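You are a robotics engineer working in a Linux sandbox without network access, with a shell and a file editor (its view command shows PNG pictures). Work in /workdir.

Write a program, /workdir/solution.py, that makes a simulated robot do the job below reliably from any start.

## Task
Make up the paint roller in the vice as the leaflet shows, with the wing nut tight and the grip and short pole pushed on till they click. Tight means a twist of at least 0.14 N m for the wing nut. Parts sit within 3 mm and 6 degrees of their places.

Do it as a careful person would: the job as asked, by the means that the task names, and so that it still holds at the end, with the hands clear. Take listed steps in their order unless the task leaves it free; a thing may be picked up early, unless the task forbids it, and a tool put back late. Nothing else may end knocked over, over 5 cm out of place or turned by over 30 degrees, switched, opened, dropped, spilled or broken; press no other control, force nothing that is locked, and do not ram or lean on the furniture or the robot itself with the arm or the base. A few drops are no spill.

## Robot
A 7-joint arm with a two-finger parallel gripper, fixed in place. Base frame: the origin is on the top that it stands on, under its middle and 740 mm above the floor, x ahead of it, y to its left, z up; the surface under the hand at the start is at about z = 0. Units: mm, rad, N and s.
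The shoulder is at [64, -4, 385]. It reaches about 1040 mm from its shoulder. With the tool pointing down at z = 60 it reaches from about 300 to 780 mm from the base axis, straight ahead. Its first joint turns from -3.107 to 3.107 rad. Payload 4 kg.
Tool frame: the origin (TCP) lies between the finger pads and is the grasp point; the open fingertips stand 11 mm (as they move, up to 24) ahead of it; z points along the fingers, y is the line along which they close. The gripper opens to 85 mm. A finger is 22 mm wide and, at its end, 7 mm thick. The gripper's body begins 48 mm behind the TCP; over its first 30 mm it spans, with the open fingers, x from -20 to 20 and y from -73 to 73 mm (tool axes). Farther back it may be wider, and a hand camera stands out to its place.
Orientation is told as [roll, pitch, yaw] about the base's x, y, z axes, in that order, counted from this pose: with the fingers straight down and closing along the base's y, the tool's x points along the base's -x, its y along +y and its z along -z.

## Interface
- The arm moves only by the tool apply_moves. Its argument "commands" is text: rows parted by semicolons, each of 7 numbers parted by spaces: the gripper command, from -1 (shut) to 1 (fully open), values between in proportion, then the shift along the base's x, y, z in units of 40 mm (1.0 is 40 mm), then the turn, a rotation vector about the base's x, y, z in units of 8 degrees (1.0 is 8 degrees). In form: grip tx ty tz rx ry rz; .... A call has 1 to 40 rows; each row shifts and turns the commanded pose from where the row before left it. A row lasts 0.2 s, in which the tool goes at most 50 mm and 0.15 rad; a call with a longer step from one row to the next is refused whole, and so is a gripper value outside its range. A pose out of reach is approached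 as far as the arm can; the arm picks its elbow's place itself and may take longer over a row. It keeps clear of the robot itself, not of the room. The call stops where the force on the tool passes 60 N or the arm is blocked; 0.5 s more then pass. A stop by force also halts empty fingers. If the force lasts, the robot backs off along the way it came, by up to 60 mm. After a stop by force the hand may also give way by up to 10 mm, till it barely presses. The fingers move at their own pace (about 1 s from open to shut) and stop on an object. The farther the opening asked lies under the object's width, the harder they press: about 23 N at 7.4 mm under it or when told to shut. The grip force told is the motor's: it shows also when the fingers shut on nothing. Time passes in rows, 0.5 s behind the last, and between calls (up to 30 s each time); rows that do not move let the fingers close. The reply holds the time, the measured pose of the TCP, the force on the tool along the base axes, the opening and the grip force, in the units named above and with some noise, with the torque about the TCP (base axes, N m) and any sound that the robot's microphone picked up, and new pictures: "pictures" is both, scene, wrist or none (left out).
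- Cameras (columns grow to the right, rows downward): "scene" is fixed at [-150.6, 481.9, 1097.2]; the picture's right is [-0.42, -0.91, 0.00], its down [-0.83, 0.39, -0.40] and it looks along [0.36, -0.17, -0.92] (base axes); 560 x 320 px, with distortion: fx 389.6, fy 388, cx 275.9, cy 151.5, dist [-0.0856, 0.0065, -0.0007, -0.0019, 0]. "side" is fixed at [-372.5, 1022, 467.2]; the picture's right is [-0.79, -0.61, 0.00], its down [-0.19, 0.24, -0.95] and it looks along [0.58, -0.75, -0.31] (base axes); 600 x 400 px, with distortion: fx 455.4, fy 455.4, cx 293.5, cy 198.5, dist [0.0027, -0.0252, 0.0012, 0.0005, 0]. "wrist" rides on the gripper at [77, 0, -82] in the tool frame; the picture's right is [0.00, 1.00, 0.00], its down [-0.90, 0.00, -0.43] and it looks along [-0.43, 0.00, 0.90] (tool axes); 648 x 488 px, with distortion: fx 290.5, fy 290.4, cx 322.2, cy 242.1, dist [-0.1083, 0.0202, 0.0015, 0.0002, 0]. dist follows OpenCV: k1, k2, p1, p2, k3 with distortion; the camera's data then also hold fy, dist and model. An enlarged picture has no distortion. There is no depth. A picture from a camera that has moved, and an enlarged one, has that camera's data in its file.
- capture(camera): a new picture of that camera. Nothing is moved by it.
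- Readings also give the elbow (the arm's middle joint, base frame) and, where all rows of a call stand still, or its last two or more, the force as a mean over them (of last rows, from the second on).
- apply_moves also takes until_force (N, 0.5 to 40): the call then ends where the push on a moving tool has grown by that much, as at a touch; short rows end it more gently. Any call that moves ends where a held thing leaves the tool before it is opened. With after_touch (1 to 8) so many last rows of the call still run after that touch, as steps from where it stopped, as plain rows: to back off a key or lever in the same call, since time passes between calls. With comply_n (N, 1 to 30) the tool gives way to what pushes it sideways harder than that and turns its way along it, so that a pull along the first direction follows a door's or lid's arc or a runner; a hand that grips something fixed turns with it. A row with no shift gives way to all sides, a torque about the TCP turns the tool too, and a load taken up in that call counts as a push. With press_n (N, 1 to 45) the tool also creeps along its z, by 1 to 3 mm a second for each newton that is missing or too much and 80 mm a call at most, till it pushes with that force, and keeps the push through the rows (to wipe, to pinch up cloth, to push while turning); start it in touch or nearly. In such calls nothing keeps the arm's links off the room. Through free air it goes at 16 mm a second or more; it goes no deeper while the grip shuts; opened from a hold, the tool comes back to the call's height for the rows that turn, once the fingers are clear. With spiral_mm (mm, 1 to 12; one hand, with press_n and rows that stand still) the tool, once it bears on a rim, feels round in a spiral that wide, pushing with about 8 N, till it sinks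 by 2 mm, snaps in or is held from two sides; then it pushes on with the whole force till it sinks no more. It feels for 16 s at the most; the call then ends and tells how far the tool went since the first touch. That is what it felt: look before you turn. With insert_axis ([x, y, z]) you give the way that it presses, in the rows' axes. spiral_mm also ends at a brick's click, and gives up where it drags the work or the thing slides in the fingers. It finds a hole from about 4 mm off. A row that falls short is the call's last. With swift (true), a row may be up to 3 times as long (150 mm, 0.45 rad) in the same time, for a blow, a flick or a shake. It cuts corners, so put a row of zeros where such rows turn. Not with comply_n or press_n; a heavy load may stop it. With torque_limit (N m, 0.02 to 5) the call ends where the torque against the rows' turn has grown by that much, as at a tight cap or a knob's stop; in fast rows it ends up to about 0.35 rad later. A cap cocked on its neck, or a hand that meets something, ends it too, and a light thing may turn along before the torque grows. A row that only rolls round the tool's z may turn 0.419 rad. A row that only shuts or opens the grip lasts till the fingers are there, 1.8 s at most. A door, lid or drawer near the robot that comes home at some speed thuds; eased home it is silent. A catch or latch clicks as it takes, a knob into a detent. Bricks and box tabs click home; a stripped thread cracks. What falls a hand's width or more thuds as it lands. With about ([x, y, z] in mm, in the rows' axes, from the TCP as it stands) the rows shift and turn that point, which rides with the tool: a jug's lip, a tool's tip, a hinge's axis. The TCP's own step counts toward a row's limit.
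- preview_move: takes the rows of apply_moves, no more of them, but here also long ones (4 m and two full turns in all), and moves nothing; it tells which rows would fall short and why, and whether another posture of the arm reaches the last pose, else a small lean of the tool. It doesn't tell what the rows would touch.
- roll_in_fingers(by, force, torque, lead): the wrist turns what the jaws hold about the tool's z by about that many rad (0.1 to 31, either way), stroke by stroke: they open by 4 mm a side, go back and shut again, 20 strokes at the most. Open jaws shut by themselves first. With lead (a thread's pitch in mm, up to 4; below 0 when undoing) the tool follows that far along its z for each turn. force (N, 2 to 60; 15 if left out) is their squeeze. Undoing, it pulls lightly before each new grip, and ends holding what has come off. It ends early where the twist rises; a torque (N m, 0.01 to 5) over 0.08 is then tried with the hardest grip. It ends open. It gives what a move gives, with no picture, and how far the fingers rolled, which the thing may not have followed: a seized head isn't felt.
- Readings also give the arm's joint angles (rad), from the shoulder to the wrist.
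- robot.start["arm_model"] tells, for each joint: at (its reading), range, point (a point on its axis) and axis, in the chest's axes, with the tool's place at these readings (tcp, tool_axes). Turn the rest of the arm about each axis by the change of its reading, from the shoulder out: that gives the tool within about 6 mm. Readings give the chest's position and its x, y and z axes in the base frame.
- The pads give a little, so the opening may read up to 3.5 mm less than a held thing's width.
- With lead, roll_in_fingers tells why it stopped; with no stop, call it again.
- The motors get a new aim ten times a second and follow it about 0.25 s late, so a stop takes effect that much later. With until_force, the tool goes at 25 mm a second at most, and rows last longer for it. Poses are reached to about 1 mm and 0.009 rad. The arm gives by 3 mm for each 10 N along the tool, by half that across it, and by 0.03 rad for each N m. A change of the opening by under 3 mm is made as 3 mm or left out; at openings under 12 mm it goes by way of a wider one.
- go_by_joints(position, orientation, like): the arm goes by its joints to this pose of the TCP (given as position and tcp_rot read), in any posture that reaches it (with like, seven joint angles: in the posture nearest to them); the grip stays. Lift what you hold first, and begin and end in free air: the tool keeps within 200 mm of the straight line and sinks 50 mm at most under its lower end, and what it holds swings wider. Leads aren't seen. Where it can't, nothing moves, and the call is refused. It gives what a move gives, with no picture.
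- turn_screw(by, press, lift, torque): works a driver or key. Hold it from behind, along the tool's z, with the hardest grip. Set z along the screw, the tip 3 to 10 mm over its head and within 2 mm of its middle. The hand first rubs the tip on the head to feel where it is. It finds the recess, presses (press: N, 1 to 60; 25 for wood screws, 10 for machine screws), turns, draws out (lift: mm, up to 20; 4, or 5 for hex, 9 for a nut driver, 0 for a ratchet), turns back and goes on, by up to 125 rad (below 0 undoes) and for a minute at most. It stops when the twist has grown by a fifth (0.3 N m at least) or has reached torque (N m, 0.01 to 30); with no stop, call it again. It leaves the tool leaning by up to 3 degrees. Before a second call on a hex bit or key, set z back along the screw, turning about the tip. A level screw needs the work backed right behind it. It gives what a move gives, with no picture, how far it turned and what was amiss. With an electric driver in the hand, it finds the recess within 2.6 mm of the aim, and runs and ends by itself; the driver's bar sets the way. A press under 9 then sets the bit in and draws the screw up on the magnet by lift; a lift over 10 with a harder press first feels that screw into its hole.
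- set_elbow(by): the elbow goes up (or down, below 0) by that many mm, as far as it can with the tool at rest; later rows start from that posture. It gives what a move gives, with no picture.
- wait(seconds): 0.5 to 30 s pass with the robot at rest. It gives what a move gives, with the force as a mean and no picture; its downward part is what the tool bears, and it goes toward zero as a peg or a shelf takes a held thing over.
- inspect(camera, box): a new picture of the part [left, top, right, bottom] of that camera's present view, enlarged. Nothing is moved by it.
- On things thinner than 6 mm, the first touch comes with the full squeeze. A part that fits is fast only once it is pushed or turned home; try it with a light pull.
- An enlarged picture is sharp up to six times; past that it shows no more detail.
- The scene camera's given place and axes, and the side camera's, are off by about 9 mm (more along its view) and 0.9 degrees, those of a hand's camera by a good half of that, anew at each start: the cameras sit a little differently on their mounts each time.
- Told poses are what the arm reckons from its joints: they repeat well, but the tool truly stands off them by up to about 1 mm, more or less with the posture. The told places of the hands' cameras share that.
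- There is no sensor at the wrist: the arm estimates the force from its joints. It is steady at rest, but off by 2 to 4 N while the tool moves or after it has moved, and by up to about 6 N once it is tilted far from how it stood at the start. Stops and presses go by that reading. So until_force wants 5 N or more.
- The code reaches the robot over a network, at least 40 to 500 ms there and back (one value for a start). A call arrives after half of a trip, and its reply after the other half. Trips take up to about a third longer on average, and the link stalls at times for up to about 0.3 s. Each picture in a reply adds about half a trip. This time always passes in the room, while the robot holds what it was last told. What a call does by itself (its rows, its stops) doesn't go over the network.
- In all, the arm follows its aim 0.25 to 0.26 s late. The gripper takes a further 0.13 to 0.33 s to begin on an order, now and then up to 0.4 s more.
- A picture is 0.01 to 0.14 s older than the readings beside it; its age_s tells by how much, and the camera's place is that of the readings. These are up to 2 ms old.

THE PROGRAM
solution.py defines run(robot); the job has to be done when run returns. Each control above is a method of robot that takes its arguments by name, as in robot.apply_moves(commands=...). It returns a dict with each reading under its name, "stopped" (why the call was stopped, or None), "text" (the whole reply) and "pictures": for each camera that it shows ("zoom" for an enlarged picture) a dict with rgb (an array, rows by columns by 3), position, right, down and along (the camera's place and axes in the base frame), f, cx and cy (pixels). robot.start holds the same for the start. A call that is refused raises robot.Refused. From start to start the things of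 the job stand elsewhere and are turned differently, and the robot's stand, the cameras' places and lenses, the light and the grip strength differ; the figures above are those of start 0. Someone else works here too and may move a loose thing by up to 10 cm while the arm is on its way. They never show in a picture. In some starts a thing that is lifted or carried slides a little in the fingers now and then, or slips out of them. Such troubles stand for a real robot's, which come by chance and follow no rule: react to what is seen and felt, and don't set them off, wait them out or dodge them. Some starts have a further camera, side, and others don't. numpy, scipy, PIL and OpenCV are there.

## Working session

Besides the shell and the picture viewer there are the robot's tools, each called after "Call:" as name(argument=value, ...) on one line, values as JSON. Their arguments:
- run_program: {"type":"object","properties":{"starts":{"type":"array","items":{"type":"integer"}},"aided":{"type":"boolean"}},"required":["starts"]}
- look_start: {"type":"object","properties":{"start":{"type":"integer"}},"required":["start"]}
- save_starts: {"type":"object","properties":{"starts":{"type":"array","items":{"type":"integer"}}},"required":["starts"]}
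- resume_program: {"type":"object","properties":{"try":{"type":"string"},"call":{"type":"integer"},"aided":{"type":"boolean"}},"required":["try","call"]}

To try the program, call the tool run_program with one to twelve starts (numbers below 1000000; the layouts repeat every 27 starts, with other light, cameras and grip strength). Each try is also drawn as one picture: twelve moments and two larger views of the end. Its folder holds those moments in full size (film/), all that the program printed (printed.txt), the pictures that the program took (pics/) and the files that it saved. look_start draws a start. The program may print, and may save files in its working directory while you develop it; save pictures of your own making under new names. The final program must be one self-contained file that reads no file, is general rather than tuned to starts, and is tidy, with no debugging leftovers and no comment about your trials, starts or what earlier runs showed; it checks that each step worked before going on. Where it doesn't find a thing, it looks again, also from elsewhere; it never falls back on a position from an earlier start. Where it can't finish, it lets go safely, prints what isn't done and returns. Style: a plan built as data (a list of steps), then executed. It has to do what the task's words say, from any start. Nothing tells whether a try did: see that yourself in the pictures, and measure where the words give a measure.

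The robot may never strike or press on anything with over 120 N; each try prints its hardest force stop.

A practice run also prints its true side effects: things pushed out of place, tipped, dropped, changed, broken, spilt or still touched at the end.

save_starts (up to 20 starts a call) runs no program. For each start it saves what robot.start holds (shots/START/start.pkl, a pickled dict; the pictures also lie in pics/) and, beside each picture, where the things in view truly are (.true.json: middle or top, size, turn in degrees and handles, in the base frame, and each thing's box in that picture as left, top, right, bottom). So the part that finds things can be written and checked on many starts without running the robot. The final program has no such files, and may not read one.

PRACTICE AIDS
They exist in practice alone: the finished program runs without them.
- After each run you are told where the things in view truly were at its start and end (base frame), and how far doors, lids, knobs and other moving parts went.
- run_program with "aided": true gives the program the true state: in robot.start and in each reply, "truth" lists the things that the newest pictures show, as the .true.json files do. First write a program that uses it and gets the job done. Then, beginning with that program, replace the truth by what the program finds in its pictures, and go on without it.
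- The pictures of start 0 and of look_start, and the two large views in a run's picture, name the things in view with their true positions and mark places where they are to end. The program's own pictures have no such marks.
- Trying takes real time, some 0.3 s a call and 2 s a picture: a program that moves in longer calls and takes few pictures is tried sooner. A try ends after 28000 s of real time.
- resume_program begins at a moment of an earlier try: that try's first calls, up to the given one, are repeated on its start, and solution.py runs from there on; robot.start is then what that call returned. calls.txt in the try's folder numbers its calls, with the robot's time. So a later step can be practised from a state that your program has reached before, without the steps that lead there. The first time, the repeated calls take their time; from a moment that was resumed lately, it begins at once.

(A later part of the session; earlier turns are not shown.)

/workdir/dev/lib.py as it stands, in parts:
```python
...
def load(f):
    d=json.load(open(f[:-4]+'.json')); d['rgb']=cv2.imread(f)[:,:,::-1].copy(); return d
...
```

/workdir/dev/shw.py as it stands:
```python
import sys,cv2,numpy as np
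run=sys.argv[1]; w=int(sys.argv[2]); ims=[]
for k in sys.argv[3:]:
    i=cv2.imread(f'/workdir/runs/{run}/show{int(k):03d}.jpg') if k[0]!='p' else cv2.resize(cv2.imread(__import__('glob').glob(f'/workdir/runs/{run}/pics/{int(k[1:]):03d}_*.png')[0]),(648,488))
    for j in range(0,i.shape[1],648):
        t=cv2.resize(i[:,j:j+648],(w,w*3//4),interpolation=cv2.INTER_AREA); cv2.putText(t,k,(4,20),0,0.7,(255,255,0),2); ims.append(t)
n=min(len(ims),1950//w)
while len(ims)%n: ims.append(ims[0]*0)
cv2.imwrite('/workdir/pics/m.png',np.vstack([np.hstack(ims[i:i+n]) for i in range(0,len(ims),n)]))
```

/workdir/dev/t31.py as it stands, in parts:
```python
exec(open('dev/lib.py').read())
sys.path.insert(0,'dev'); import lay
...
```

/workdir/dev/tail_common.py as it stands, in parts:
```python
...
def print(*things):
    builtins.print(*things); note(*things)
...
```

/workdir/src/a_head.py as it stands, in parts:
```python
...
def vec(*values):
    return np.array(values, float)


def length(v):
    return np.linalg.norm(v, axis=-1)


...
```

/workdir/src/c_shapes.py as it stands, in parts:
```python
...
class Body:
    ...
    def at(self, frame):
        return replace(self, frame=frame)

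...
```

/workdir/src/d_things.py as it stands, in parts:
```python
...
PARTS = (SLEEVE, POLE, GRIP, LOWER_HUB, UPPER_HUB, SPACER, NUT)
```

Call:
run_program(starts=[27,28,29,31,32,33,34,35,36,37,38,40], aided=true)

```text
start 27: the program ran to its end; ended at 2522 s after 959 calls; force stops 0; side effects: none; picture: runs/025_start27/film.png
truly, at the start (base frame, mm): spacer bush middle [139.0, 374.0, 5.0], turned 126.0 degrees; roller hub middle [117.0, 487.0, 14.0], turned 20.0 degrees; fleece sleeve middle [263.0, 502.0, 75.0], turned 23.0 degrees; roller hub middle [146.0, 638.0, 14.0], turned 127.0 degrees; wing nut middle [358.0, 379.0, 7.0], turned -168.0 degrees; roller grip middle [151.0, 258.0, 30.0], turned -177.0 degrees; short click pole middle [356.0, 105.0, 30.0], turned -180.0 degrees; leaflet middle [503.0, 301.0, 133.0], turned -89.0 degrees
truly, at the end (base frame, mm): spacer bush middle [260.0, 450.0, 60.0], turned -84.0 degrees; roller hub middle [260.0, 450.0, 79.0], turned -1.0 degrees; fleece sleeve middle [264.0, 461.0, 167.0], turned 21.0 degrees; roller hub middle [146.0, 638.0, 14.0], turned 127.0 degrees; wing nut middle [358.0, 379.0, 7.0], turned -168.0 degrees; roller grip middle [151.0, 258.0, 30.0], turned -177.0 degrees; short click pole middle [356.0, 105.0, 30.0], turned -180.0 degrees; leaflet middle [503.0, 301.0, 133.0], turned -89.0 degrees
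truly, parts that move: right window turns from 0 (shut) to 40 (open) degrees: 0 at the start, 0 to 0 on the way, 0 at the end
Trouble, trying to put the spacer on the axle: dropped for practice.
Trouble, trying to put the sleeve on the lower hub: dropped for practice.
Trouble, trying to put the sleeve on the lower hub: the sleeve is not to be found.
Trouble, trying to put the sleeve on the lower hub: the sleeve is not to be found.
Trouble, trying to put the sleeve on the lower hub: the sleeve is not to be found.
Trouble, trying to put the sleeve on the lower hub: the sleeve is not to be found.
Trouble, trying to put the sleeve on the lower hub: the sleeve is not to be found.
Trouble, trying to put the sleeve on the lower hub: the sleeve is not to be found.
Trouble, trying to put the sleeve on the lower hub: the sleeve is not to be found.
Not done: put the sleeve on the lower hub; put the upper hub in the sleeve; put the wing nut on the axle; tighten the wing nut; push the grip on till it clicks; push the pole in till it clicks.

start 28: the program ran to its end; ended at 1757 s after 589 calls; force stops 0; side effects: none; picture: runs/025_start28/film.png
truly, at the start (base frame, mm): 
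truly, at the end (base frame, mm): 
Trouble, trying to put the lower hub on the axle: the lower hub is no longer where it was seen.
Trouble, trying to put the sleeve on the lower hub: dropped for practice.
Trouble, trying to put the upper hub in the sleeve: the hand cannot get at the upper hub.
Trouble, trying to put the upper hub in the sleeve: the hand cannot get at the upper hub.
Trouble, trying to put the upper hub in the sleeve: the hand cannot get at the upper hub.
Trouble, trying to put the upper hub in the sleeve: the hand cannot get at the upper hub.
Trouble, trying to put the upper hub in the sleeve: the hand cannot get at the upper hub.
Trouble, trying to put the upper hub in the sleeve: the hand cannot get at the upper hub.
Trouble, trying to put the upper hub in the sleeve: the hand cannot get at the upper hub.
Trouble, trying to put the upper hub in the sleeve: the hand cannot get at the upper hub.
Not done: put the upper hub in the sleeve; put the wing nut on the axle; tighten the wing nut; push the grip on till it clicks; push the pole in till it clicks.

start 29: the program ran to its end; ended at 1730 s after 611 calls; force stops 0; side effects: none; picture: runs/025_start29/film.png
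truly, at the start (base frame, mm): spacer bush middle [68.0, 421.0, 5.0], turned 136.0 degrees; roller hub middle [191.0, 515.0, 14.0], turned 88.0 degrees; fleece sleeve middle [413.0, 606.0, 75.0], turned 39.0 degrees; roller hub middle [214.0, 709.0, 14.0], turned 71.0 degrees; wing nut middle [273.0, 630.0, 7.0], turned 129.0 degrees; roller grip middle [201.0, 308.0, 30.0], turned -177.0 degrees; short click pole middle [406.0, 155.0, 30.0], turned -180.0 degrees
truly, at the end (base frame, mm): spacer bush middle [310.0, 501.0, 60.0], turned 2.0 degrees; roller hub middle [310.0, 501.0, 79.0], turned 148.0 degrees; fleece sleeve middle [311.0, 501.0, 148.0], turned -71.0 degrees; roller hub middle [310.0, 500.0, 217.0], turned -104.0 degrees; wing nut middle [310.0, 500.0, 243.0], turned -180.0 degrees; roller grip middle [376.0, 282.0, 15.0], turned -14.0 degrees; short click pole middle [406.0, 155.0, 30.0], turned -180.0 degrees
Trouble, trying to put the lower hub on the axle: dropped for practice.
Trouble, trying to push the grip on till it clicks: dropped for practice.
Trouble, trying to push the grip on till it clicks: the hand cannot get at the grip.
Trouble, trying to push the grip on till it clicks: the hand cannot get at the grip.
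Trouble, trying to push the grip on till it clicks: the hand cannot get at the grip.
Trouble, trying to push the grip on till it clicks: the hand cannot get at the grip.
Trouble, trying to push the grip on till it clicks: the hand cannot get at the grip.
Trouble, trying to push the grip on till it clicks: the hand cannot get at the grip.
Trouble, trying to push the grip on till it clicks: the hand cannot get at the grip.
Not done: push the grip on till it clicks; push the pole in till it clicks.

start 31: the program ran to its end; ended at 2084 s after 773 calls; force stops 0; side effects: none; picture: runs/025_start31/film.png
truly, at the start (base frame, mm): spacer bush middle [417.0, 269.0, 5.0], turned -98.0 degrees; roller hub middle [181.0, -19.0, 14.0], turned -46.0 degrees; fleece sleeve middle [362.0, 166.0, 75.0], turned -68.0 degrees; roller hub middle [189.0, 148.0, 14.0], turned 98.0 degrees; wing nut middle [511.0, 63.0, 7.0], turned -93.0 degrees; roller grip middle [419.0, -136.0, 30.0], turned -132.0 degrees; short click pole middle [672.0, -98.0, 30.0], turned -135.0 degrees
truly, at the end (base frame, mm): spacer bush middle [361.0, 77.0, 60.0], turned -98.0 degrees; fleece sleeve middle [361.0, 77.0, 148.0], turned -148.0 degrees; roller hub middle [361.0, 77.0, 217.0], turned -144.0 degrees; wing nut middle [361.0, 78.0, 243.0], turned -165.0 degrees; roller grip middle [481.0, -43.0, 148.0], turned -139.0 degrees; short click pole middle [628.0, -189.0, 148.0], turned -136.0 degrees
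Trouble, trying to put the spacer on the axle: dropped for practice.
Trouble, trying to put the upper hub in the sleeve: dropped for practice.
The roller is made up.

start 32: the program ran to its end; ended at 3490 s after 1117 calls; force stops 0; side effects: none; picture: runs/025_start32/film.png
truly, at the start (base frame, mm): spacer bush middle [351.0, 547.0, 5.0], turned 132.0 degrees; roller hub middle [400.0, 479.0, 14.0], turned -67.0 degrees; fleece sleeve middle [226.0, 458.0, 75.0], turned -96.0 degrees; roller hub middle [298.0, 628.0, 14.0], turned 73.0 degrees; wing nut middle [298.0, 519.0, 7.0], turned -88.0 degrees; roller grip middle [201.0, 208.0, 30.0], turned -177.0 degrees; short click pole middle [406.0, 55.0, 30.0], turned 180.0 degrees; leaflet middle [562.0, 288.0, 133.0], turned -90.0 degrees
truly, at the end (base frame, mm): spacer bush middle [310.0, 400.0, 60.0], turned -172.0 degrees; roller hub middle [311.0, 400.0, 79.0], turned 33.0 degrees; fleece sleeve middle [309.0, 455.0, 79.0], turned -74.0 degrees; roller hub middle [298.0, 628.0, 14.0], turned 73.0 degrees; wing nut middle [317.0, 724.0, 12.0], turned -81.0 degrees; roller grip middle [201.0, 208.0, 30.0], turned -177.0 degrees; short click pole middle [406.0, 55.0, 30.0], turned 180.0 degrees; leaflet middle [562.0, 288.0, 133.0], turned -90.0 degrees
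Trouble, trying to put the sleeve on the lower hub: dropped for practice.
Trouble, trying to put the sleeve on the lower hub: the sleeve is not to be found.
Trouble, trying to put the sleeve on the lower hub: the sleeve is not to be found.
Trouble, trying to put the sleeve on the lower hub: the sleeve is not to be found.
Trouble, trying to put the sleeve on the lower hub: the sleeve is not to be found.
Trouble, trying to put the sleeve on the lower hub: the sleeve is not to be found.
Trouble, trying to put the sleeve on the lower hub: the sleeve is not to be found.
Trouble, trying to put the sleeve on the lower hub: the sleeve is not to be found.
Not done: put the sleeve on the lower hub; put the upper hub in the sleeve; put the wing nut on the axle; tighten the wing nut; push the grip on till it clicks; push the pole in till it clicks.

start 33: the program ran to its end; ended at 2040 s after 777 calls; force stops 0; side effects: none; picture: runs/025_start33/film.png
truly, at the start (base frame, mm): spacer bush middle [34.0, 506.0, 5.0], turned 17.0 degrees; roller hub middle [132.0, 688.0, 14.0], turned -65.0 degrees; fleece sleeve middle [356.0, 687.0, 75.0], turned -123.0 degrees; roller hub middle [146.0, 606.0, 14.0], turned 118.0 degrees; wing nut middle [124.0, 536.0, 7.0], turned 21.0 degrees; roller grip middle [101.0, 308.0, 30.0], turned -177.0 degrees; short click pole middle [306.0, 155.0, 30.0], turned 180.0 degrees; leaflet middle [440.0, 327.0, 133.0], turned -90.0 degrees
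truly, at the end (base frame, mm): spacer bush middle [210.0, 500.0, 60.0], turned 127.0 degrees; roller hub middle [210.0, 501.0, 79.0], turned -137.0 degrees; fleece sleeve middle [209.0, 501.0, 148.0], turned 98.0 degrees; roller hub middle [210.0, 501.0, 217.0], turned -32.0 degrees; wing nut middle [210.0, 500.0, 243.0], turned -165.0 degrees; roller grip middle [210.0, 329.0, 148.0], turned 179.0 degrees; short click pole middle [210.0, 122.0, 148.0], turned 0.0 degrees
truly, parts that move: right window turns from 0 (shut) to 40 (open) degrees: 0 at the start, 0 to 0 on the way, 0 at the end
Trouble, trying to put the spacer on the axle: dropped for practice.
Trouble, trying to put the lower hub on the axle: a move ended early: stopped in row 7: the held thing left the tool; the commanded pose is now the measured one.
Trouble, trying to push the pole in till it clicks: dropped for practice.
The roller is made up.

start 34: the program ran to its end; ended at 2218 s after 828 calls; force stops 0; side effects: none; picture: runs/025_start34/film.png
truly, at the start (base frame, mm): spacer bush middle [185.0, 374.0, 5.0], turned 160.0 degrees; roller hub middle [505.0, 634.0, 14.0], turned 91.0 degrees; fleece sleeve middle [406.0, 405.0, 75.0], turned 97.0 degrees; roller hub middle [404.0, 555.0, 14.0], turned 116.0 degrees; wing nut middle [304.0, 621.0, 7.0], turned 126.0 degrees; roller grip middle [201.0, 208.0, 30.0], turned -177.0 degrees; short click pole middle [406.0, 55.0, 30.0], turned 180.0 degrees
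truly, at the end (base frame, mm): spacer bush middle [310.0, 400.0, 60.0], turned -144.0 degrees; roller hub middle [310.0, 400.0, 79.0], turned -147.0 degrees; fleece sleeve middle [311.0, 400.0, 148.0], turned -97.0 degrees; roller hub middle [310.0, 400.0, 217.0], turned 166.0 degrees; wing nut middle [286.0, 669.0, 7.0], turned -87.0 degrees; roller grip middle [201.0, 208.0, 30.0], turned -177.0 degrees; short click pole middle [406.0, 55.0, 30.0], turned 180.0 degrees
Trouble, trying to put the lower hub on the axle: the lower hub is not in the fingers as it was.
Trouble, trying to put the sleeve on the lower hub: dropped for practice.
Trouble, trying to put the wing nut on the axle: dropped for practice.
Trouble, trying to put the wing nut on the axle: the wing nut is no longer where it was seen.
Trouble, trying to put the wing nut on the axle: the wing nut does not stay level.
Trouble, trying to put the wing nut on the axle: the wing nut does not stay level.
Trouble, trying to put the wing nut on the axle: the wing nut does not stay level.
Trouble, trying to put the wing nut on the axle: the wing nut is no longer where it was seen.
Trouble, trying to put the wing nut on the axle: the hand cannot get at the wing nut.
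Trouble, trying to put the wing nut on the axle: the hand cannot get at the wing nut.
Not done: put the wing nut on the axle; tighten the wing nut; push the grip on till it clicks; push the pole in till it clicks.

start 35: the program ran to its end; ended at 2343 s after 832 calls; force stops 0; side effects: none; picture: runs/025_start35/film.png
truly, at the start (base frame, mm): spacer bush middle [464.0, 668.0, 5.0], turned 72.0 degrees; roller hub middle [235.0, 570.0, 14.0], turned -63.0 degrees; fleece sleeve middle [408.0, 401.0, 75.0], turned -168.0 degrees; roller hub middle [312.0, 646.0, 14.0], turned 116.0 degrees; wing nut middle [65.0, 478.0, 7.0], turned -162.0 degrees; roller grip middle [201.0, 308.0, 30.0], turned -177.0 degrees; short click pole middle [406.0, 155.0, 30.0], turned -180.0 degrees
truly, at the end (base frame, mm): spacer bush middle [309.0, 501.0, 60.0], turned 2.0 degrees; roller hub middle [309.0, 501.0, 79.0], turned -122.0 degrees; fleece sleeve middle [397.0, 592.0, 27.0], turned 135.0 degrees; roller hub middle [312.0, 646.0, 14.0], turned 116.0 degrees; wing nut middle [65.0, 478.0, 7.0], turned -162.0 degrees; roller grip middle [201.0, 308.0, 30.0], turned -177.0 degrees; short click pole middle [406.0, 155.0, 30.0], turned -180.0 degrees
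Trouble, trying to find the vice: there is no free way for the arm.
Trouble, trying to put the sleeve on the lower hub: dropped for practice.
Trouble, trying to put the sleeve on the lower hub: the sleeve is not to be found.
Trouble, trying to put the sleeve on the lower hub: the sleeve is not to be found.
Trouble, trying to put the sleeve on the lower hub: the sleeve is not to be found.
Trouble, trying to put the sleeve on the lower hub: the sleeve is not to be found.
Trouble, trying to put the sleeve on the lower hub: the sleeve is not to be found.
Trouble, trying to put the sleeve on the lower hub: the sleeve is not to be found.
Trouble, trying to put the sleeve on the lower hub: the sleeve is not to be found.
Not done: put the sleeve on the lower hub; put the upper hub in the sleeve; put the wing nut on the axle; tighten the wing nut; push the grip on till it clicks; push the pole in till it clicks.

start 36: the program ran to its end; ended at 1050 s after 425 calls; force stops 0; side effects: none; picture: runs/025_start36/film.png
truly, at the start (base frame, mm): spacer bush middle [440.0, 277.0, 5.0], turned 83.0 degrees; roller hub middle [314.0, 296.0, 14.0], turned -137.0 degrees; fleece sleeve middle [406.0, 98.0, 75.0], turned 160.0 degrees; roller hub middle [249.0, 378.0, 14.0], turned 122.0 degrees; wing nut middle [279.0, 501.0, 7.0], turned 83.0 degrees; roller grip middle [201.0, 8.0, 30.0], turned -177.0 degrees; short click pole middle [406.0, -145.0, 30.0], turned 180.0 degrees; candle tube middle [205.0, 560.0, 21.0], turned 90.0 degrees
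truly, at the end (base frame, mm): spacer bush middle [310.0, 200.0, 60.0], turned 33.0 degrees; roller hub middle [310.0, 200.0, 79.0], turned 170.0 degrees; fleece sleeve middle [309.0, 200.0, 148.0], turned 109.0 degrees; roller hub middle [309.0, 200.0, 217.0], turned 6.0 degrees; wing nut middle [213.0, 515.0, 7.0], turned 81.0 degrees; roller grip middle [201.0, 8.0, 30.0], turned -177.0 degrees; short click pole middle [406.0, -145.0, 30.0], turned 180.0 degrees
truly, parts that move: right window turns from 0 (shut) to 40 (open) degrees: 0 at the start, 0 to 0 on the way, 0 at the end
Trouble, trying to put the wing nut on the axle: dropped for practice.
Trouble, trying to put the wing nut on the axle: the wing nut is no longer where it was seen.
Trouble, trying to put the wing nut on the axle: the wing nut is no longer where it was seen.
Trouble, trying to put the wing nut on the axle: the wing nut is no longer where it was seen.
Trouble, trying to put the wing nut on the axle: the wing nut is no longer where it was seen.
Trouble, trying to put the wing nut on the axle: the wing nut is no longer where it was seen.
Trouble, trying to put the wing nut on the axle: the hand cannot get at the wing nut.
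Trouble, trying to put the wing nut on the axle: the hand cannot get at the wing nut.
Not done: put the wing nut on the axle; tighten the wing nut; push the grip on till it clicks; push the pole in till it clicks.

start 37: the program ran to its end; ended at 1389 s after 535 calls; force stops 0; side effects: none; picture: runs/025_start37/film.png
truly, at the start (base frame, mm): spacer bush middle [479.0, 160.0, 5.0], turned 23.0 degrees; roller hub middle [753.0, 78.0, 14.0], turned 0.0 degrees; fleece sleeve middle [395.0, 289.0, 75.0], turned -70.0 degrees; roller hub middle [636.0, 196.0, 14.0], turned 26.0 degrees; wing nut middle [440.0, 32.0, 7.0], turned 171.0 degrees; roller grip middle [359.0, 75.0, 30.0], turned 138.0 degrees; short click pole middle [397.0, -178.0, 30.0], turned 135.0 degrees
truly, at the end (base frame, mm): spacer bush middle [573.0, 134.0, 60.0], turned 155.0 degrees; roller hub middle [573.0, 135.0, 79.0], turned 28.0 degrees; fleece sleeve middle [573.0, 135.0, 148.0], turned 120.0 degrees; roller hub middle [573.0, 135.0, 217.0], turned 71.0 degrees; wing nut middle [416.0, 343.0, 7.0], turned -1.0 degrees; roller grip middle [359.0, 75.0, 30.0], turned 138.0 degrees; short click pole middle [397.0, -178.0, 30.0], turned 135.0 degrees
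truly, parts that move: right window turns from 0 (shut) to 40 (open) degrees: 0 at the start, 0 to 0 on the way, 0 at the end
Trouble, trying to put the spacer on the axle: the spacer is no longer where it was seen.
Trouble, trying to put the wing nut on the axle: the wing nut cannot be mounted as it is held.
Trouble, trying to put the wing nut on the axle: the wing nut does not stay level.
Trouble, trying to put the wing nut on the axle: the wing nut is no longer where it was seen.
Trouble, trying to put the wing nut on the axle: the hand cannot get at the wing nut.
Trouble, trying to put the wing nut on the axle: the hand cannot get at the wing nut.
Trouble, trying to put the wing nut on the axle: the hand cannot get at the wing nut.
Trouble, trying to put the wing nut on the axle: the hand cannot get at the wing nut.
Trouble, trying to put the wing nut on the axle: the hand cannot get at the wing nut.
Not done: put the wing nut on the axle; tighten the wing nut; push the grip on till it clicks; push the pole in till it clicks.

start 38: the program ran to its end; ended at 1872 s after 667 calls; force stops 0; side effects: rl grip was dropped, not set down; rl pole was dropped, not set down; picture: runs/025_start38/film.png
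truly, at the start (base frame, mm): 
truly, at the end (base frame, mm): spacer bush middle [310.0, 450.0, 60.0], turned -167.0 degrees; roller hub middle [310.0, 451.0, 79.0], turned 40.0 degrees; fleece sleeve middle [310.0, 451.0, 148.0], turned 172.0 degrees; roller hub middle [309.0, 450.0, 217.0], turned 163.0 degrees; wing nut middle [310.0, 450.0, 243.0], turned -150.0 degrees; roller grip middle [310.0, 279.0, 148.0], turned -180.0 degrees; short click pole middle [310.0, 72.0, 148.0], turned 174.0 degrees
Trouble, trying to push the grip on till it clicks: dropped for practice.
Trouble, trying to push the pole in till it clicks: dropped for practice.
The roller is made up.

start 40: the program ran to its end; ended at 1564 s after 588 calls; force stops 0; side effects: none; picture: runs/025_start40/film.png
truly, at the start (base frame, mm): spacer bush middle [228.0, 439.0, 5.0], turned -32.0 degrees; roller hub middle [212.0, 367.0, 14.0], turned -63.0 degrees; fleece sleeve middle [432.0, 640.0, 75.0], turned 63.0 degrees; roller hub middle [271.0, 593.0, 14.0], turned 130.0 degrees; wing nut middle [339.0, 525.0, 7.0], turned -80.0 degrees; roller grip middle [201.0, 208.0, 30.0], turned -177.0 degrees; short click pole middle [406.0, 55.0, 30.0], turned -180.0 degrees
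truly, at the end (base frame, mm): spacer bush middle [311.0, 400.0, 60.0], turned -8.0 degrees; roller hub middle [310.0, 400.0, 79.0], turned -82.0 degrees; fleece sleeve middle [310.0, 400.0, 148.0], turned 177.0 degrees; roller hub middle [310.0, 400.0, 217.0], turned -69.0 degrees; wing nut middle [246.0, 239.0, 7.0], turned -35.0 degrees; roller grip middle [201.0, 208.0, 30.0], turned -177.0 degrees; short click pole middle [406.0, 55.0, 30.0], turned -180.0 degrees
Trouble, trying to put the spacer on the axle: the spacer is no longer where it was seen.
Trouble, trying to put the spacer on the axle: dropped for practice.
Trouble, trying to put the spacer on the axle: the spacer is no longer where it was seen.
Trouble, trying to put the wing nut on the axle: dropped for practice.
Trouble, trying to put the wing nut on the axle: the wing nut is no longer where it was seen.
Trouble, trying to put the wing nut on the axle: the wing nut is no longer where it was seen.
Trouble, trying to put the wing nut on the axle: the hand cannot get at the wing nut.
Trouble, trying to put the wing nut on the axle: the hand cannot get at the wing nut.
Trouble, trying to put the wing nut on the axle: the hand cannot get at the wing nut.
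Trouble, trying to put the wing nut on the axle: the hand cannot get at the wing nut.
Trouble, trying to put the wing nut on the axle: the hand cannot get at the wing nut.
Not done: put the wing nut on the axle; tighten the wing nut; push the grip on till it clicks; push the pole in till it clicks.
```

```bash
cd /workdir && for s in 37 36; do echo == $s; sed -n '/==== step 7/,$p' runs/025_start$s/log.txt | grep -v -E 'examine (pole|grip)|^\[[0-9a-z ]*\] $' | grep -v -E 'show [0-9]+ \[[^]]* 30\. *\]' | cut -c1-200 | head -60; done
```

```text
== 37
[1338s c373] ==== step 7 put the wing nut on the axle t 1017.5
[1345s c373] take wing nut [[  0.87  -0.     0.5 ] [-17.43  -0.    13.9 ]] [ 0.    0.   49.48] 2.68
[1358s c382] confirm wing nut [439.85  28.62   6.81] [ 0.12 -0.69 -0.19] 0 0.69
          show 29 [439.85  28.62   6.81] [([440.0, 32.0, 7.0], 171.0, 90)]
[1362s c391] shut 36.0 [ 0.35  0.54 -0.65] [ 0.37 -0.12  1.87]
[1365s c393] Trouble, trying to put the wing nut on the axle: the wing nut cannot be mounted as it is held.
[1382s c398] hop refused [ 0.21  0.67  0.16  1.72  1.66 -0.11 -1.39] [ 0.58  0.84  0.06  1.39  0.97  0.72 -2.01] [739.6  83.1 257.3] [727.91 203.79 246.25]
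[1392s c412] take wing nut [[ 0.94 -0.   -0.34] [-8.4   0.   25.01]] [ 0.    0.   49.43] 2.24
[1398s c420] confirm wing nut [410.09 343.36   6.94] [-1.86  0.4  -0.06] 0.31 0.68
          show 30 [410.09 343.36   6.94] [([410.0, 340.0, 7.0], -1.0, 90)]
[1402s c429]     apply_moves stopped in row 14: the force on the tool changed by as much as was ask None [410.5, 340.1, 35.2] [0.7, -0.5, 0.8]
[1402s c429] level [0.48 0.36 4.03] [ 0.7 -0.5  0.8]
[1403s c430]     apply_moves stopped in row 5: the force on the tool changed by as much as was aske None [410.4, 340.4, 35.2] [0.7, 0.0, 1.3]
[1403s c430] level [0.38 0.66 4.03] [0.7 0.  1.3]
[1404s c431]     apply_moves stopped in row 5: the force on the tool changed by as much as was aske None [410.5, 340.5, 35.2] [1.4, 0.5, 1.0]
[1404s c431] level [0.48 0.76 4.03] [1.4 0.5 1. ]
[1407s c438] confirm wing nut [416.18 343.57   7.05] [4.23 0.6  0.05] -0.31 0.69
          show 31 [416.18 343.57   7.05] [([416.0, 341.0, 7.0], -2.0, 90)]
[1411s c446]     apply_moves stopped in row 13: the force on the tool changed by as much as was ask None [415.0, 339.8, 35.1] [-0.2, -0.5, 0.5]
[1411s c446] level [-1.09 -0.15  3.82] [-0.2 -0.5  0.5]
[1411s c447]     apply_moves stopped in row 3: the force on the tool changed by as much as was aske None [415.2, 340.0, 35.1] [0.1, 0.1, 2.0]
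[1411s c447] level [-0.89  0.05  3.82] [0.1 0.1 2. ]
[1412s c448]     apply_moves stopped in row 4: the force on the tool changed by as much as was aske None [415.0, 340.2, 35.1] [0.9, 0.5, 1.1]
[1412s c448] level [-1.09  0.25  3.82] [0.9 0.5 1.1]
[1416s c455] confirm wing nut [411.57 344.96   6.93] [-0.37  1.99 -0.07] 0.31 0.69
          show 32 [411.57 344.96   6.93] [([412.0, 342.0, 7.0], -3.0, 90)]
[1419s c463]     apply_moves stopped in row 14: the force on the tool changed by as much as was ask None [411.3, 341.7, 35.0] [1.3, -0.4, 0.1]
[1419s c463] level [-0.04  0.36  3.84] [ 1.3 -0.4  0.1]
[1420s c464]     apply_moves stopped in row 4: the force on the tool changed by as much as was aske None [411.2, 341.9, 35.0] [1.1, 0.9, 0.3]
[1420s c464] level [-0.14  0.56  3.84] [1.1 0.9 0.3]
[1420s c465]     apply_moves stopped in row 5: the force on the tool changed by as much as was aske None [411.3, 341.9, 35.0] [1.5, 0.0, 2.3]
[1420s c465] level [-0.04  0.56  3.84] [1.5 0.  2.3]
[1422s c470] Trouble, trying to put the wing nut on the axle: the wing nut does not stay level.
[1426s c470] take wing nut [[ 0.77  0.   -0.64] [-4.11 -0.   28.98]] [ 0.    0.   50.03] 2.54
[1430s c476] confirm wing nut [412.81 343.54   6.94] [ 0.86  0.58 -0.06] 0 0.29
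          show 33 [412.81 343.54   6.94] [([416.0, 343.0, 7.0], -1.0, 90)]
[1430s c476] Trouble, trying to put the wing nut on the axle: the wing nut is no longer where it was seen.
[1448s c480] seat wing nut [ 0.31  0.67 -2.73] [-0.  0.  1.] 0.31
          show 34 [574.4  134.76 242.29] []
[1666s c528] examine wing nut [416.16 346.04   5.62] [-0.04 -1.   -0.01] 0.6 [0.44, 0.42, 0.37, 0.28, 0.26, 0.22]
          show 37 [416.16 346.04   5.62] [([416.0, 343.0, 7.0], -1.0, 90)]
[1676s c528] Trouble, trying to put the wing nut on the axle: the hand cannot get at the wing nut.
[1678s c528] Trouble, trying to put the wing nut on the axle: the hand cannot get at the wing nut.
[1680s c528] Trouble, trying to put the wing nut on the axle: the hand cannot get at the wing nut.
[1683s c528] Trouble, trying to put the wing nut on the axle: the hand cannot get at the wing nut.
[1685s c528] Trouble, trying to put the wing nut on the axle: the hand cannot get at the wing nut.
[1685s c528] ==== step 11 let go and take the hand clear t 1351.1
[1694s c534] Not done: put the wing nut on the axle; tighten the wing nut; push the grip on till it clicks; push the pole in till it clicks.
[1694s c534] end t 1389.0
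== 36
[865s c279] ==== step 7 put the wing nut on the axle t 704.9
[870s c279] take wing nut [[  1.   -0.   -0. ] [-13.2  -0.   18.5]] [ 0.    0.   49.05] 2.01
[875s c286] confirm wing nut [274.65 500.79   6.83] [-0.26 -0.16 -0.17] 0 0.66
          show 21 [274.65 500.79   6.83] [([279.0, 501.0, 7.0], 83.0, 90)]
[879s c295] shut 35.9 [ 1.23 -0.1  -0.27] [1.36 0.02 0.67]
[881s c297] bring 2.81 [309.51 199.7  237.88]
[899s c299] DROPPED wing nut [272.9 505.9  93.9]
[899s c299] Trouble, trying to put the wing nut on the axle: dropped for practice.
[922s c308] seat wing nut [-0.01 -0.63 -5.91] [0. 0. 1.] 0.35
          show 22 [309.54 199.09 240.02] []
[924s c308] take wing nut [[-0.  -0.  -1. ] [-0.  -0.  23.7]] [ 0.06 -0.03 59.12] 1.67
[928s c313] confirm wing nut [308.24 198.33 240.01] [-1.29 -0.76 -0.02] 0 0.22
          show 23 [308.24 198.33 240.01] []
[928s c313] Trouble, trying to put the wing nut on the axle: the wing nut is no longer where it was seen.
[947s c317] seat wing nut [-0.04 -0.2  -4.95] [-0.  0.  1.] 0.39
          show 24 [309.45 199.52 240.98] []
[949s c317] take wing nut [[-0.  -0.  -1. ] [-0.  -0.  23.7]] [-0. -0. 59.] 1.7
[953s c323] confirm wing nut [308.07 200.94 240.96] [-1.38  1.42 -0.02] 0 0.24
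          show 25 [308.07 200.94 240.96] []
[953s c323] Trouble, trying to put the wing nut on the axle: the wing nut is no longer where it was seen.
[972s c327] seat wing nut [-0.21  0.29 -5.08] [-0. -0.  1.] 0.41
          show 26 [309.29 199.97 240.85] []
[974s c327] take wing nut [[-0.  -0.  -1. ] [-0.  -0.  23.7]] [ 0.01 -0.05 59.05] 1.66
[978s c333] confirm wing nut [307.91 199.37 240.85] [-1.37 -0.6  -0.  ] 0 0.19
          show 27 [307.91 199.37 240.85] []
[978s c333] Trouble, trying to put the wing nut on the axle: the wing nut is no longer where it was seen.
[996s c337] seat wing nut [ 0.28 -0.42 -5.86] [-0.  0.  1.] 0.37
          show 28 [309.79 199.28 240.07] []
[998s c337] take wing nut [[-0.  -0.  -1. ] [-0.  -0.  23.7]] [-0.01  0.   58.97] 1.67
[1002s c344] confirm wing nut [308.59 198.16 240.05] [-1.2  -1.12 -0.02] 0 0.29
          show 29 [308.59 198.16 240.05] []
[1002s c344] Trouble, trying to put the wing nut on the axle: the wing nut is no longer where it was seen.
[1019s c348] seat wing nut [ 1.03 -0.78 -3.17] [-0.01  0.    1.  ] 0.36
          show 30 [310.5  198.94 242.76] []
[1021s c348] take wing nut [[-0.  -0.  -1. ] [-0.  -0.  23.7]] [-0.02 -0.03 59.07] 1.69
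[1026s c354] confirm wing nut [309.17 199.59 242.76] [-1.33  0.66 -0.01] 0 0.23
          show 31 [309.17 199.59 242.76] []
[1026s c354] Trouble, trying to put the wing nut on the axle: the wing nut is no longer where it was seen.
[1048s c358] seat wing nut [-0.53  0.5  -5.51] [-0. -0.  1.] 0.31
          show 32 [308.97 200.18 240.42] []
[1299s c418] examine wing nut [197.53 -48.19  10.96] [0.31 0.05 0.95] 0.56 [0.28, 0.27, 0.24, 0.23, 0.23, 0.23]
          show 35 [197.53 -48.19  10.96] []
[1318s c418] Trouble, trying to put the wing nut on the axle: the hand cannot get at the wing nut.
[1319s c418] Trouble, trying to put the wing nut on the axle: the hand cannot get at the wing nut.
[1319s c418] ==== step 11 let go and take the hand clear t 1011.4
[1327s c425] Not done: put the wing nut on the axle; tighten the wing nut; push the grip on till it clicks; push the pole in till it clicks.
[1327s c425] end t 1050.3
```

```bash
cd /workdir && cat > dev/t42.py <<'EOF'
import pickle,glob,numpy as np,sys
W={'spacer':'spacer','lower hub':'hub','upper hub':'hub','sleeve':'sleeve','wing nut':'nut','grip':'grip','pole':'pole'}
exec(open('dev/lib.py').read())
R={}
for f in sorted(glob.glob(f'runs/{sys.argv[1]}_*/show*.pkl')):
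    d=pickle.load(open(f,'rb')); n=d['name']
    if n[0]=='wire' or not d['truth']: continue
    part=[p for p in PARTS if p.name==n[1]][0]; m=part.body.at(d['frame']).middle
    true=any(W[n[1]] in t['name'] and length(vec(*t['centre'])-m)<6 for t in d['truth'])
    R.setdefault((n[0],W[n[1]]),([],[]))[0 if true else 1].append((round(n[-1],2),f.split('start')[1][:-4].replace('/show','/')))
for k,(t,f) in sorted(R.items()):
    print(k,len(t),'true low',sorted(t)[:3],'median',np.median([s for s,_ in t]) if t else None,'| false high',sorted(f)[::-1][:4])
EOF
python3 dev/t42.py 025; python3 dev/shw.py 025_start36 480 22 26 35 
```

```text
('confirm', 'grip') 5 true low [(0.64, '33/042'), (0.71, '29/035'), (0.73, '31/040')] median 0.73 | false high []
('confirm', 'hub') 21 true low [(0.71, '31/033'), (0.79, '36/012'), (0.8, '31/027')] median 0.83 | false high []
('confirm', 'nut') 23 true low [(0.29, '37/033'), (0.59, '34/044'), (0.6, '34/048')] median 0.63 | false high [(0.29, '36/029'), (0.26, '34/032'), (0.24, '36/025'), (0.23, '36/031')]
('confirm', 'pole') 5 true low [(0.54, '31/043'), (0.54, '33/048'), (0.55, '33/045')] median 0.55 | false high []
('confirm', 'sleeve') 11 true low [(0.52, '33/032'), (0.54, '29/024'), (0.54, '36/015')] median 0.57 | false high []
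('confirm', 'spacer') 14 true low [(0.77, '27/009'), (0.78, '33/009'), (0.79, '29/009')] median 0.805 | false high [(0.27, '40/019'), (0.14, '37/009'), (0.03, '40/009')]
('examine', 'grip') 48 true low [(0.5, '33/025'), (0.51, '34/003'), (0.52, '32/057')] median 0.685 | false high []
('examine', 'hub') 59 true low [(0.52, '32/042'), (0.52, '32/058'), (0.53, '32/074')] median 0.67 | false high []
('examine', 'nut') 45 true low [(0.36, '32/108'), (0.37, '32/027'), (0.37, '32/045')] median 0.56 | false high [(0.56, '36/035'), (0.41, '32/060'), (0.38, '34/040'), (0.37, '32/095')]
('examine', 'pole') 50 true low [(0.49, '33/047'), (0.5, '33/024'), (0.51, '33/012')] median 0.58 | false high []
('examine', 'sleeve') 19 true low [(0.43, '34/001'), (0.45, '33/011'), (0.45, '34/018')] median 0.5 | false high [(0.28, '35/065'), (0.27, '35/029'), (0.26, '35/088'), (0.26, '35/019')]
('examine', 'spacer') 16 true low [(0.5, '33/016'), (0.5, '34/006'), (0.51, '32/006')] median 0.625 | false high []
('in hand', 'grip') 3 true low [(0.65, '33/043'), (0.72, '38/030'), (0.73, '31/041')] median 0.72 | false high []
('in hand', 'hub') 19 true low [(0.62, '36/013'), (0.68, '36/019'), (0.74, '33/036')] median 0.8 | false high []
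('in hand', 'nut') 5 true low [(0.69, '33/039'), (0.72, '31/037'), (0.73, '29/032')] median 0.73 | false high []
('in hand', 'pole') 3 true low [(0.6, '38/036'), (0.63, '31/044'), (0.67, '33/049')] median 0.63 | false high []
('in hand', 'sleeve') 8 true low [(0.47, '31/025'), (0.47, '33/033'), (0.47, '34/024')] median 0.475 | false high []
('in hand', 'spacer') 10 true low [(0.58, '36/010'), (0.7, '31/019'), (0.75, '29/010')] median 0.765 | false high []
('seat', 'grip') 3 true low [(0.78, '38/031'), (0.81, '31/042'), (0.81, '33/044')] median 0.81 | false high [(0.19, '29/036'), (0.14, '38/026')]
('seat', 'hub') 18 true low [(0.76, '33/031'), (0.81, '27/023'), (0.82, '29/023')] median 0.835 | false high [(0.23, '31/028'), (0.16, '33/022'), (0.15, '29/013')]
('seat', 'nut') 8 true low [(0.74, '33/041'), (0.75, '33/040'), (0.76, '31/038')] median 0.765 | false high [(0.41, '36/026'), (0.39, '40/043'), (0.39, '36/024'), (0.37, '36/028')]
('seat', 'pole') 3 true low [(0.52, '33/050'), (0.58, '31/045'), (0.67, '38/037')] median 0.58 | false high [(0.1, '38/033'), (0.08, '33/046')]
('seat', 'sleeve') 7 true low [(0.45, '33/034'), (0.46, '36/017'), (0.48, '29/026')] median 0.5 | false high [(0.22, '27/080'), (0.21, '35/071'), (0.21, '35/060'), (0.2, '32/081')]
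('seat', 'spacer') 10 true low [(0.72, '33/020'), (0.79, '35/011'), (0.79, '36/011')] median 0.815 | false high [(0.36, '40/018'), (0.28, '31/010'), (0.19, '27/010'), (0.12, '33/010')]
```

View /workdir/pics/m.png

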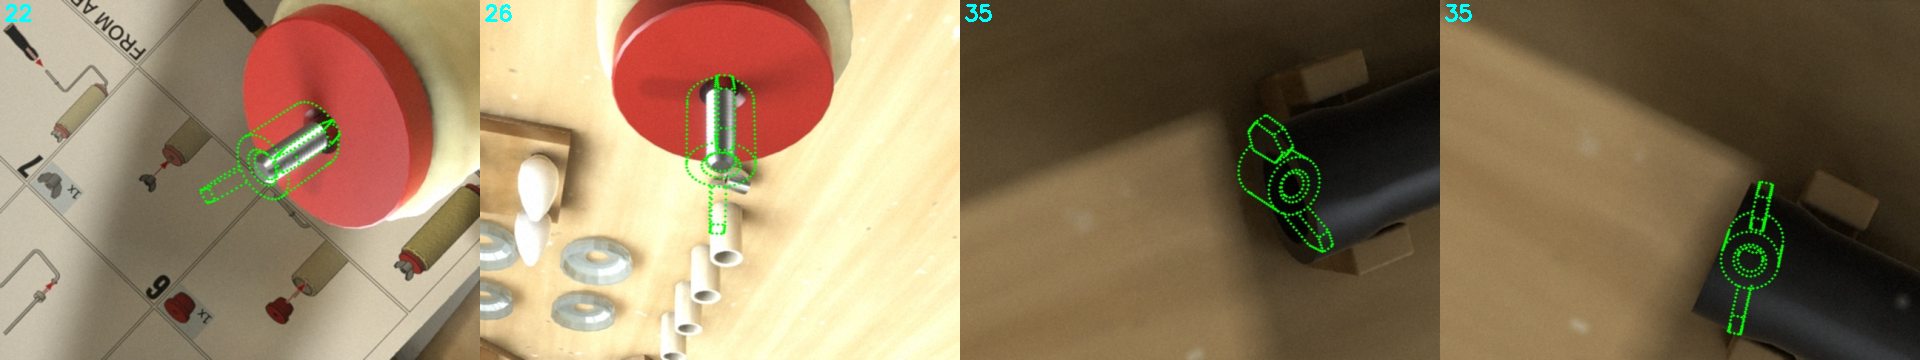

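```bash
cd /workdir && for s in 27 32 28 35 34; do echo == $s; sed -n '/DROPPED sleeve/,$p' runs/025_start$s/log.txt | grep -A1 -E 'DROPP|seat|examine sleeve|take' | grep -v -e '--' | cut -c1-180 | head -14; done; ls runs/025_start27/film; python3 - <<'EOF'
import cv2,glob,numpy as np
ims=[]
for s in (27,32,28,35,29,34):
    im=cv2.imread(f'/workdir/runs/025_start{s}/film.png'); h,w=im.shape[:2]; print(im.shape)
EOF
```

```text
== 27
[1241s c340] DROPPED sleeve [260.8 456.5 414.4]
[1241s c340] 
[1252s c348] seat sleeve [-1.22  1.18  9.5 ] [ 0.01 -0.01  1.  ] 0.15
          show 25 [258.22 451.21 156.63] [([263.0, 461.0, 167.0], 22.0, 4)]
[1321s c376] examine sleeve [314.42 821.74  27.  ] [-0.19 -0.98  0.  ] 0.12 [0.11, 0.11, 0.07, 0.07, 0.07]
          show 26 [314.42 821.74  27.  ] []
[1326s c380] examine sleeve [371.14 222.49  75.  ] [0. 0. 1.] 0.07 [0.07]
          show 27 [371.14 222.49  75.  ] []
[1334s c385] examine sleeve [242.05 985.05  27.  ] [ 0.02 -1.    0.  ] 0.09 [0.09, 0.09, 0.07, 0.07, 0.06, 0.05]
          show 28 [242.05 985.05  27.  ] []
[1341s c388] examine sleeve [287.27 944.89  27.  ] [ 0.98 -0.19  0.  ] 0.07 [0.07, 0.07, 0.06, 0.06, 0.06, 0.05]
          show 29 [287.27 944.89  27.  ] []
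[1345s c392] examine sleeve [379.54 423.88  75.  ] [0. 0. 1.] 0.06 [0.06]
          show 30 [379.54 423.88  75.  ] []
== 32
[830s c225] DROPPED sleeve [298.6 472.8 366.2]
[830s c225] 
[839s c233] seat sleeve [-0.81  0.33 -2.13] [0.   0.01 1.  ] 0.18
          show 17 [310.23 400.33 145.22] []
[917s c261] examine sleeve [362.92 771.54  27.  ] [-0.28 -0.96  0.  ] 0.17 [0.19, 0.18, 0.15, 0.14, 0.08]
          show 18 [362.92 771.54  27.  ] []
[924s c264] examine sleeve [289.84 938.66  27.  ] [-0.02 -1.    0.  ] 0.12 [0.12, 0.12, 0.11, 0.11, 0.11, 0.1]
          show 19 [289.84 938.66  27.  ] []
[932s c267] examine sleeve [345.03 897.01  27.  ] [0.98 0.17 0.  ] 0.06 [0.08, 0.08, 0.07, 0.07, 0.07, 0.07]
          show 20 [345.03 897.01  27.  ] []
[939s c270] examine sleeve [289.56 841.85  27.  ] [ 0.15 -0.99  0.  ] 0.08 [0.08, 0.07, 0.06, 0.06, 0.05, 0.05]
          show 21 [289.56 841.85  27.  ] []
[943s c274] examine sleeve [436.11 276.66  75.  ] [0. 0. 1.] 0.08 [0.07]
          show 22 [436.11 276.66  75.  ] []
== 28
[1794s c423] DROPPED sleeve [445.  126.  371.6]
[1794s c423] 
[1799s c430] seat sleeve [-0.04  2.28  0.09] [ 0.01 -0.01  1.  ] 0.14
          show 43 [429.43   9.1  146.77] []
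[1884s c460] examine sleeve [450.24 115.45  75.  ] [0. 0. 1.] 0.42 [0.37]
          show 44 [450.24 115.45  75.  ] []
[1890s c464] examine sleeve [661.94 -76.06  75.  ] [0. 0. 1.] 0.17 [0.15]
          show 45 [661.94 -76.06  75.  ] []
[1893s c469] examine sleeve [210.6  310.63  27.  ] [-0.57  0.82  0.  ] 0.16 [0.17, 0.17, 0.13, 0.12, 0.11, 0.1]
          show 46 [210.6  310.63  27.  ] []
[1924s c476] examine sleeve [213.96 320.57  27.  ] [ 0.87 -0.49  0.  ] 0.14 [0.14, 0.14, 0.08, 0.07, 0.07, 0.07]
          show 47 [213.96 320.57  27.  ] []
[1932s c481] examine sleeve [168.93 278.58  27.  ] [-1.    0.05  0.  ] 0.13 [0.13, 0.13, 0.12, 0.12]
          show 48 [168.93 278.58  27.  ] []
== 35
[767s c224] DROPPED sleeve [362.3 472.  416.5]
[767s c224] 
[775s c232] seat sleeve [-0.46 -0.86 13.  ] [0.01 0.   1.  ] 0.13
          show 16 [309.16 499.7  160.75] []
[846s c259] examine sleeve [366.18 872.69  27.  ] [0.17 0.99 0.  ] 0.13 [0.12, 0.12, 0.08, 0.07, 0.06]
          show 17 [366.18 872.69  27.  ] []
[850s c262] examine sleeve [436.58 500.79  75.  ] [0. 0. 1.] 0.04 [0.04]
          show 18 [436.58 500.79  75.  ] []
[918s c268] examine sleeve [380.49 874.55  27.  ] [ 0. -1.  0.] 0.26 [0.21, 0.2, 0.1, 0.1, 0.04, 0.03]
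          show 19 [380.49 874.55  27.  ] []
[929s c272] examine sleeve [ 374.95 1034.94   27.  ] [0.02 1.   0.  ] 0.1 [0.1, 0.1, 0.08, 0.08, 0.08, 0.07]
          show 20 [ 374.95 1034.94   27.  ] []
[938s c276] examine sleeve [338.18 999.96  27.  ] [-0.98  0.2   0.  ] 0.08 [0.1, 0.09, 0.09, 0.09, 0.08, 0.08]
          show 21 [338.18 999.96  27.  ] []
== 34
[966s c254] DROPPED sleeve [394.2 423.8 282. ]
[966s c254] 
[975s c263] seat sleeve [-0.19 -0.25 18.5 ] [0.   0.02 1.  ] 0.19
          show 17 [309.22 402.18 165.2 ] []
[1112s c295] examine sleeve [396.18 425.58  75.  ] [0. 0. 1.] 0.45 [0.35]
          show 18 [396.18 425.58  75.  ] [([397.0, 425.0, 75.0], 53.0, 0)]
[1355s c328] take sleeve [[ -0.   -0.   -1. ] [ -0.   -0.  141.6]] [ 0.    0.   65.34] 0.61
[1361s c334] confirm sleeve [396.4  425.67  75.27] [0.22 0.09 0.27] 0 0.58
[1428s c369] seat sleeve [ 0.63 -1.16  0.2 ] [0.01 0.   1.  ] 0.5
          show 26 [310.52 400.16 146.9 ] [([311.0, 400.0, 148.0], -97.0, 0)]
[1429s c369] take upper hub [[ 0. -0.  1.] [-0. -0. 15.]] [ 0.    0.   43.71] 2.01
[1433s c376] confirm upper hub [402.67 555.29  13.9 ] [-0.82  0.1  -0.1 ] 0 0.88
[1466s c406] seat upper hub [0.55 0.19 0.01] [ 0.01 -0.01 -1.  ] 0.85
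          show 29 [309.99 400.73 215.7 ] [([310.0, 400.0, 217.0], 166.0, 180)]
00_0s.png
01_55s.png
02_157s.png
03_234s.png
04_362s.png
05_573s.png
06_896s.png
07_1168s.png
08_1456s.png
09_1716s.png
10_2122s.png
11_2522s.png
(1000, 1280, 3)
(1000, 1280, 3)
(1000, 1280, 3)
(1000, 1280, 3)
(1000, 1280, 3)
(1000, 1280, 3)
```

```bash
cd /workdir && python3 - <<'EOF'
import cv2,glob,numpy as np
ims=[cv2.imread(f'/workdir/runs/025_start{s}/film.png')[520:] for s in (27,32,35,29)]
cv2.imwrite('pics/m.png',np.vstack([np.hstack([i[:,:640] for i in ims[:2]]+[ims[0][:,640:]]),np.hstack([i[:,:640] for i in ims[2:]]+[ims[1][:,640:]])]))
EOF
grep -E 'examine (upper|lower)|Trouble|seat' runs/025_start28/log.txt | cut -c1-200
```

```text
[678s c133] examine lower hub [212.14  85.23  14.  ] [-0. -0. -1.] 0.75 [0.75, 0.25, 0.23, 0.23, 0.23, 0.22]
[704s c142] examine upper hub [317.25 -53.15  14.  ] [0. 0. 1.] 0.55 [0.58, 0.27, 0.26, 0.25, 0.25, 0.25]
[1028s c218] seat spacer [ 0.51 -1.57  1.66] [-0. -0.  1.] 0.74
[1056s c226] Trouble, trying to put the lower hub on the axle: the lower hub is no longer where it was seen.
[1440s c310] examine lower hub [212.33  85.24  14.  ] [ 0. -0. -1.] 0.68 [0.68, 0.28, 0.27, 0.26, 0.26, 0.25]
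[1461s c319] examine upper hub [346.94  -9.41  14.  ] [0. 0. 1.] 0.56 [0.57, 0.28, 0.26, 0.25, 0.25, 0.25]
[1779s c403] seat lower hub [-1.3  -0.47  0.31] [ 0.   -0.01  1.  ] 0.72
[1794s c423] Trouble, trying to put the sleeve on the lower hub: dropped for practice.
[1799s c430] seat sleeve [-0.04  2.28  0.09] [ 0.01 -0.01  1.  ] 0.14
[2065s c539] examine upper hub [211.94  85.38  14.  ] [ 0. -0. -1.] 0.59 [0.59, 0.24, 0.24, 0.24, 0.23, 0.17]
[2131s c584] seat sleeve [-0.56  0.86  1.95] [-0.  0.  1.] 0.51
[2131s c584] Trouble, trying to put the upper hub in the sleeve: the hand cannot get at the upper hub.
[2132s c584] Trouble, trying to put the upper hub in the sleeve: the hand cannot get at the upper hub.
[2132s c584] Trouble, trying to put the upper hub in the sleeve: the hand cannot get at the upper hub.
[2132s c584] Trouble, trying to put the upper hub in the sleeve: the hand cannot get at the upper hub.
[2133s c584] Trouble, trying to put the upper hub in the sleeve: the hand cannot get at the upper hub.
[2133s c584] Trouble, trying to put the upper hub in the sleeve: the hand cannot get at the upper hub.
[2134s c584] Trouble, trying to put the upper hub in the sleeve: the hand cannot get at the upper hub.
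[2134s c584] Trouble, trying to put the upper hub in the sleeve: the hand cannot get at the upper hub.
```

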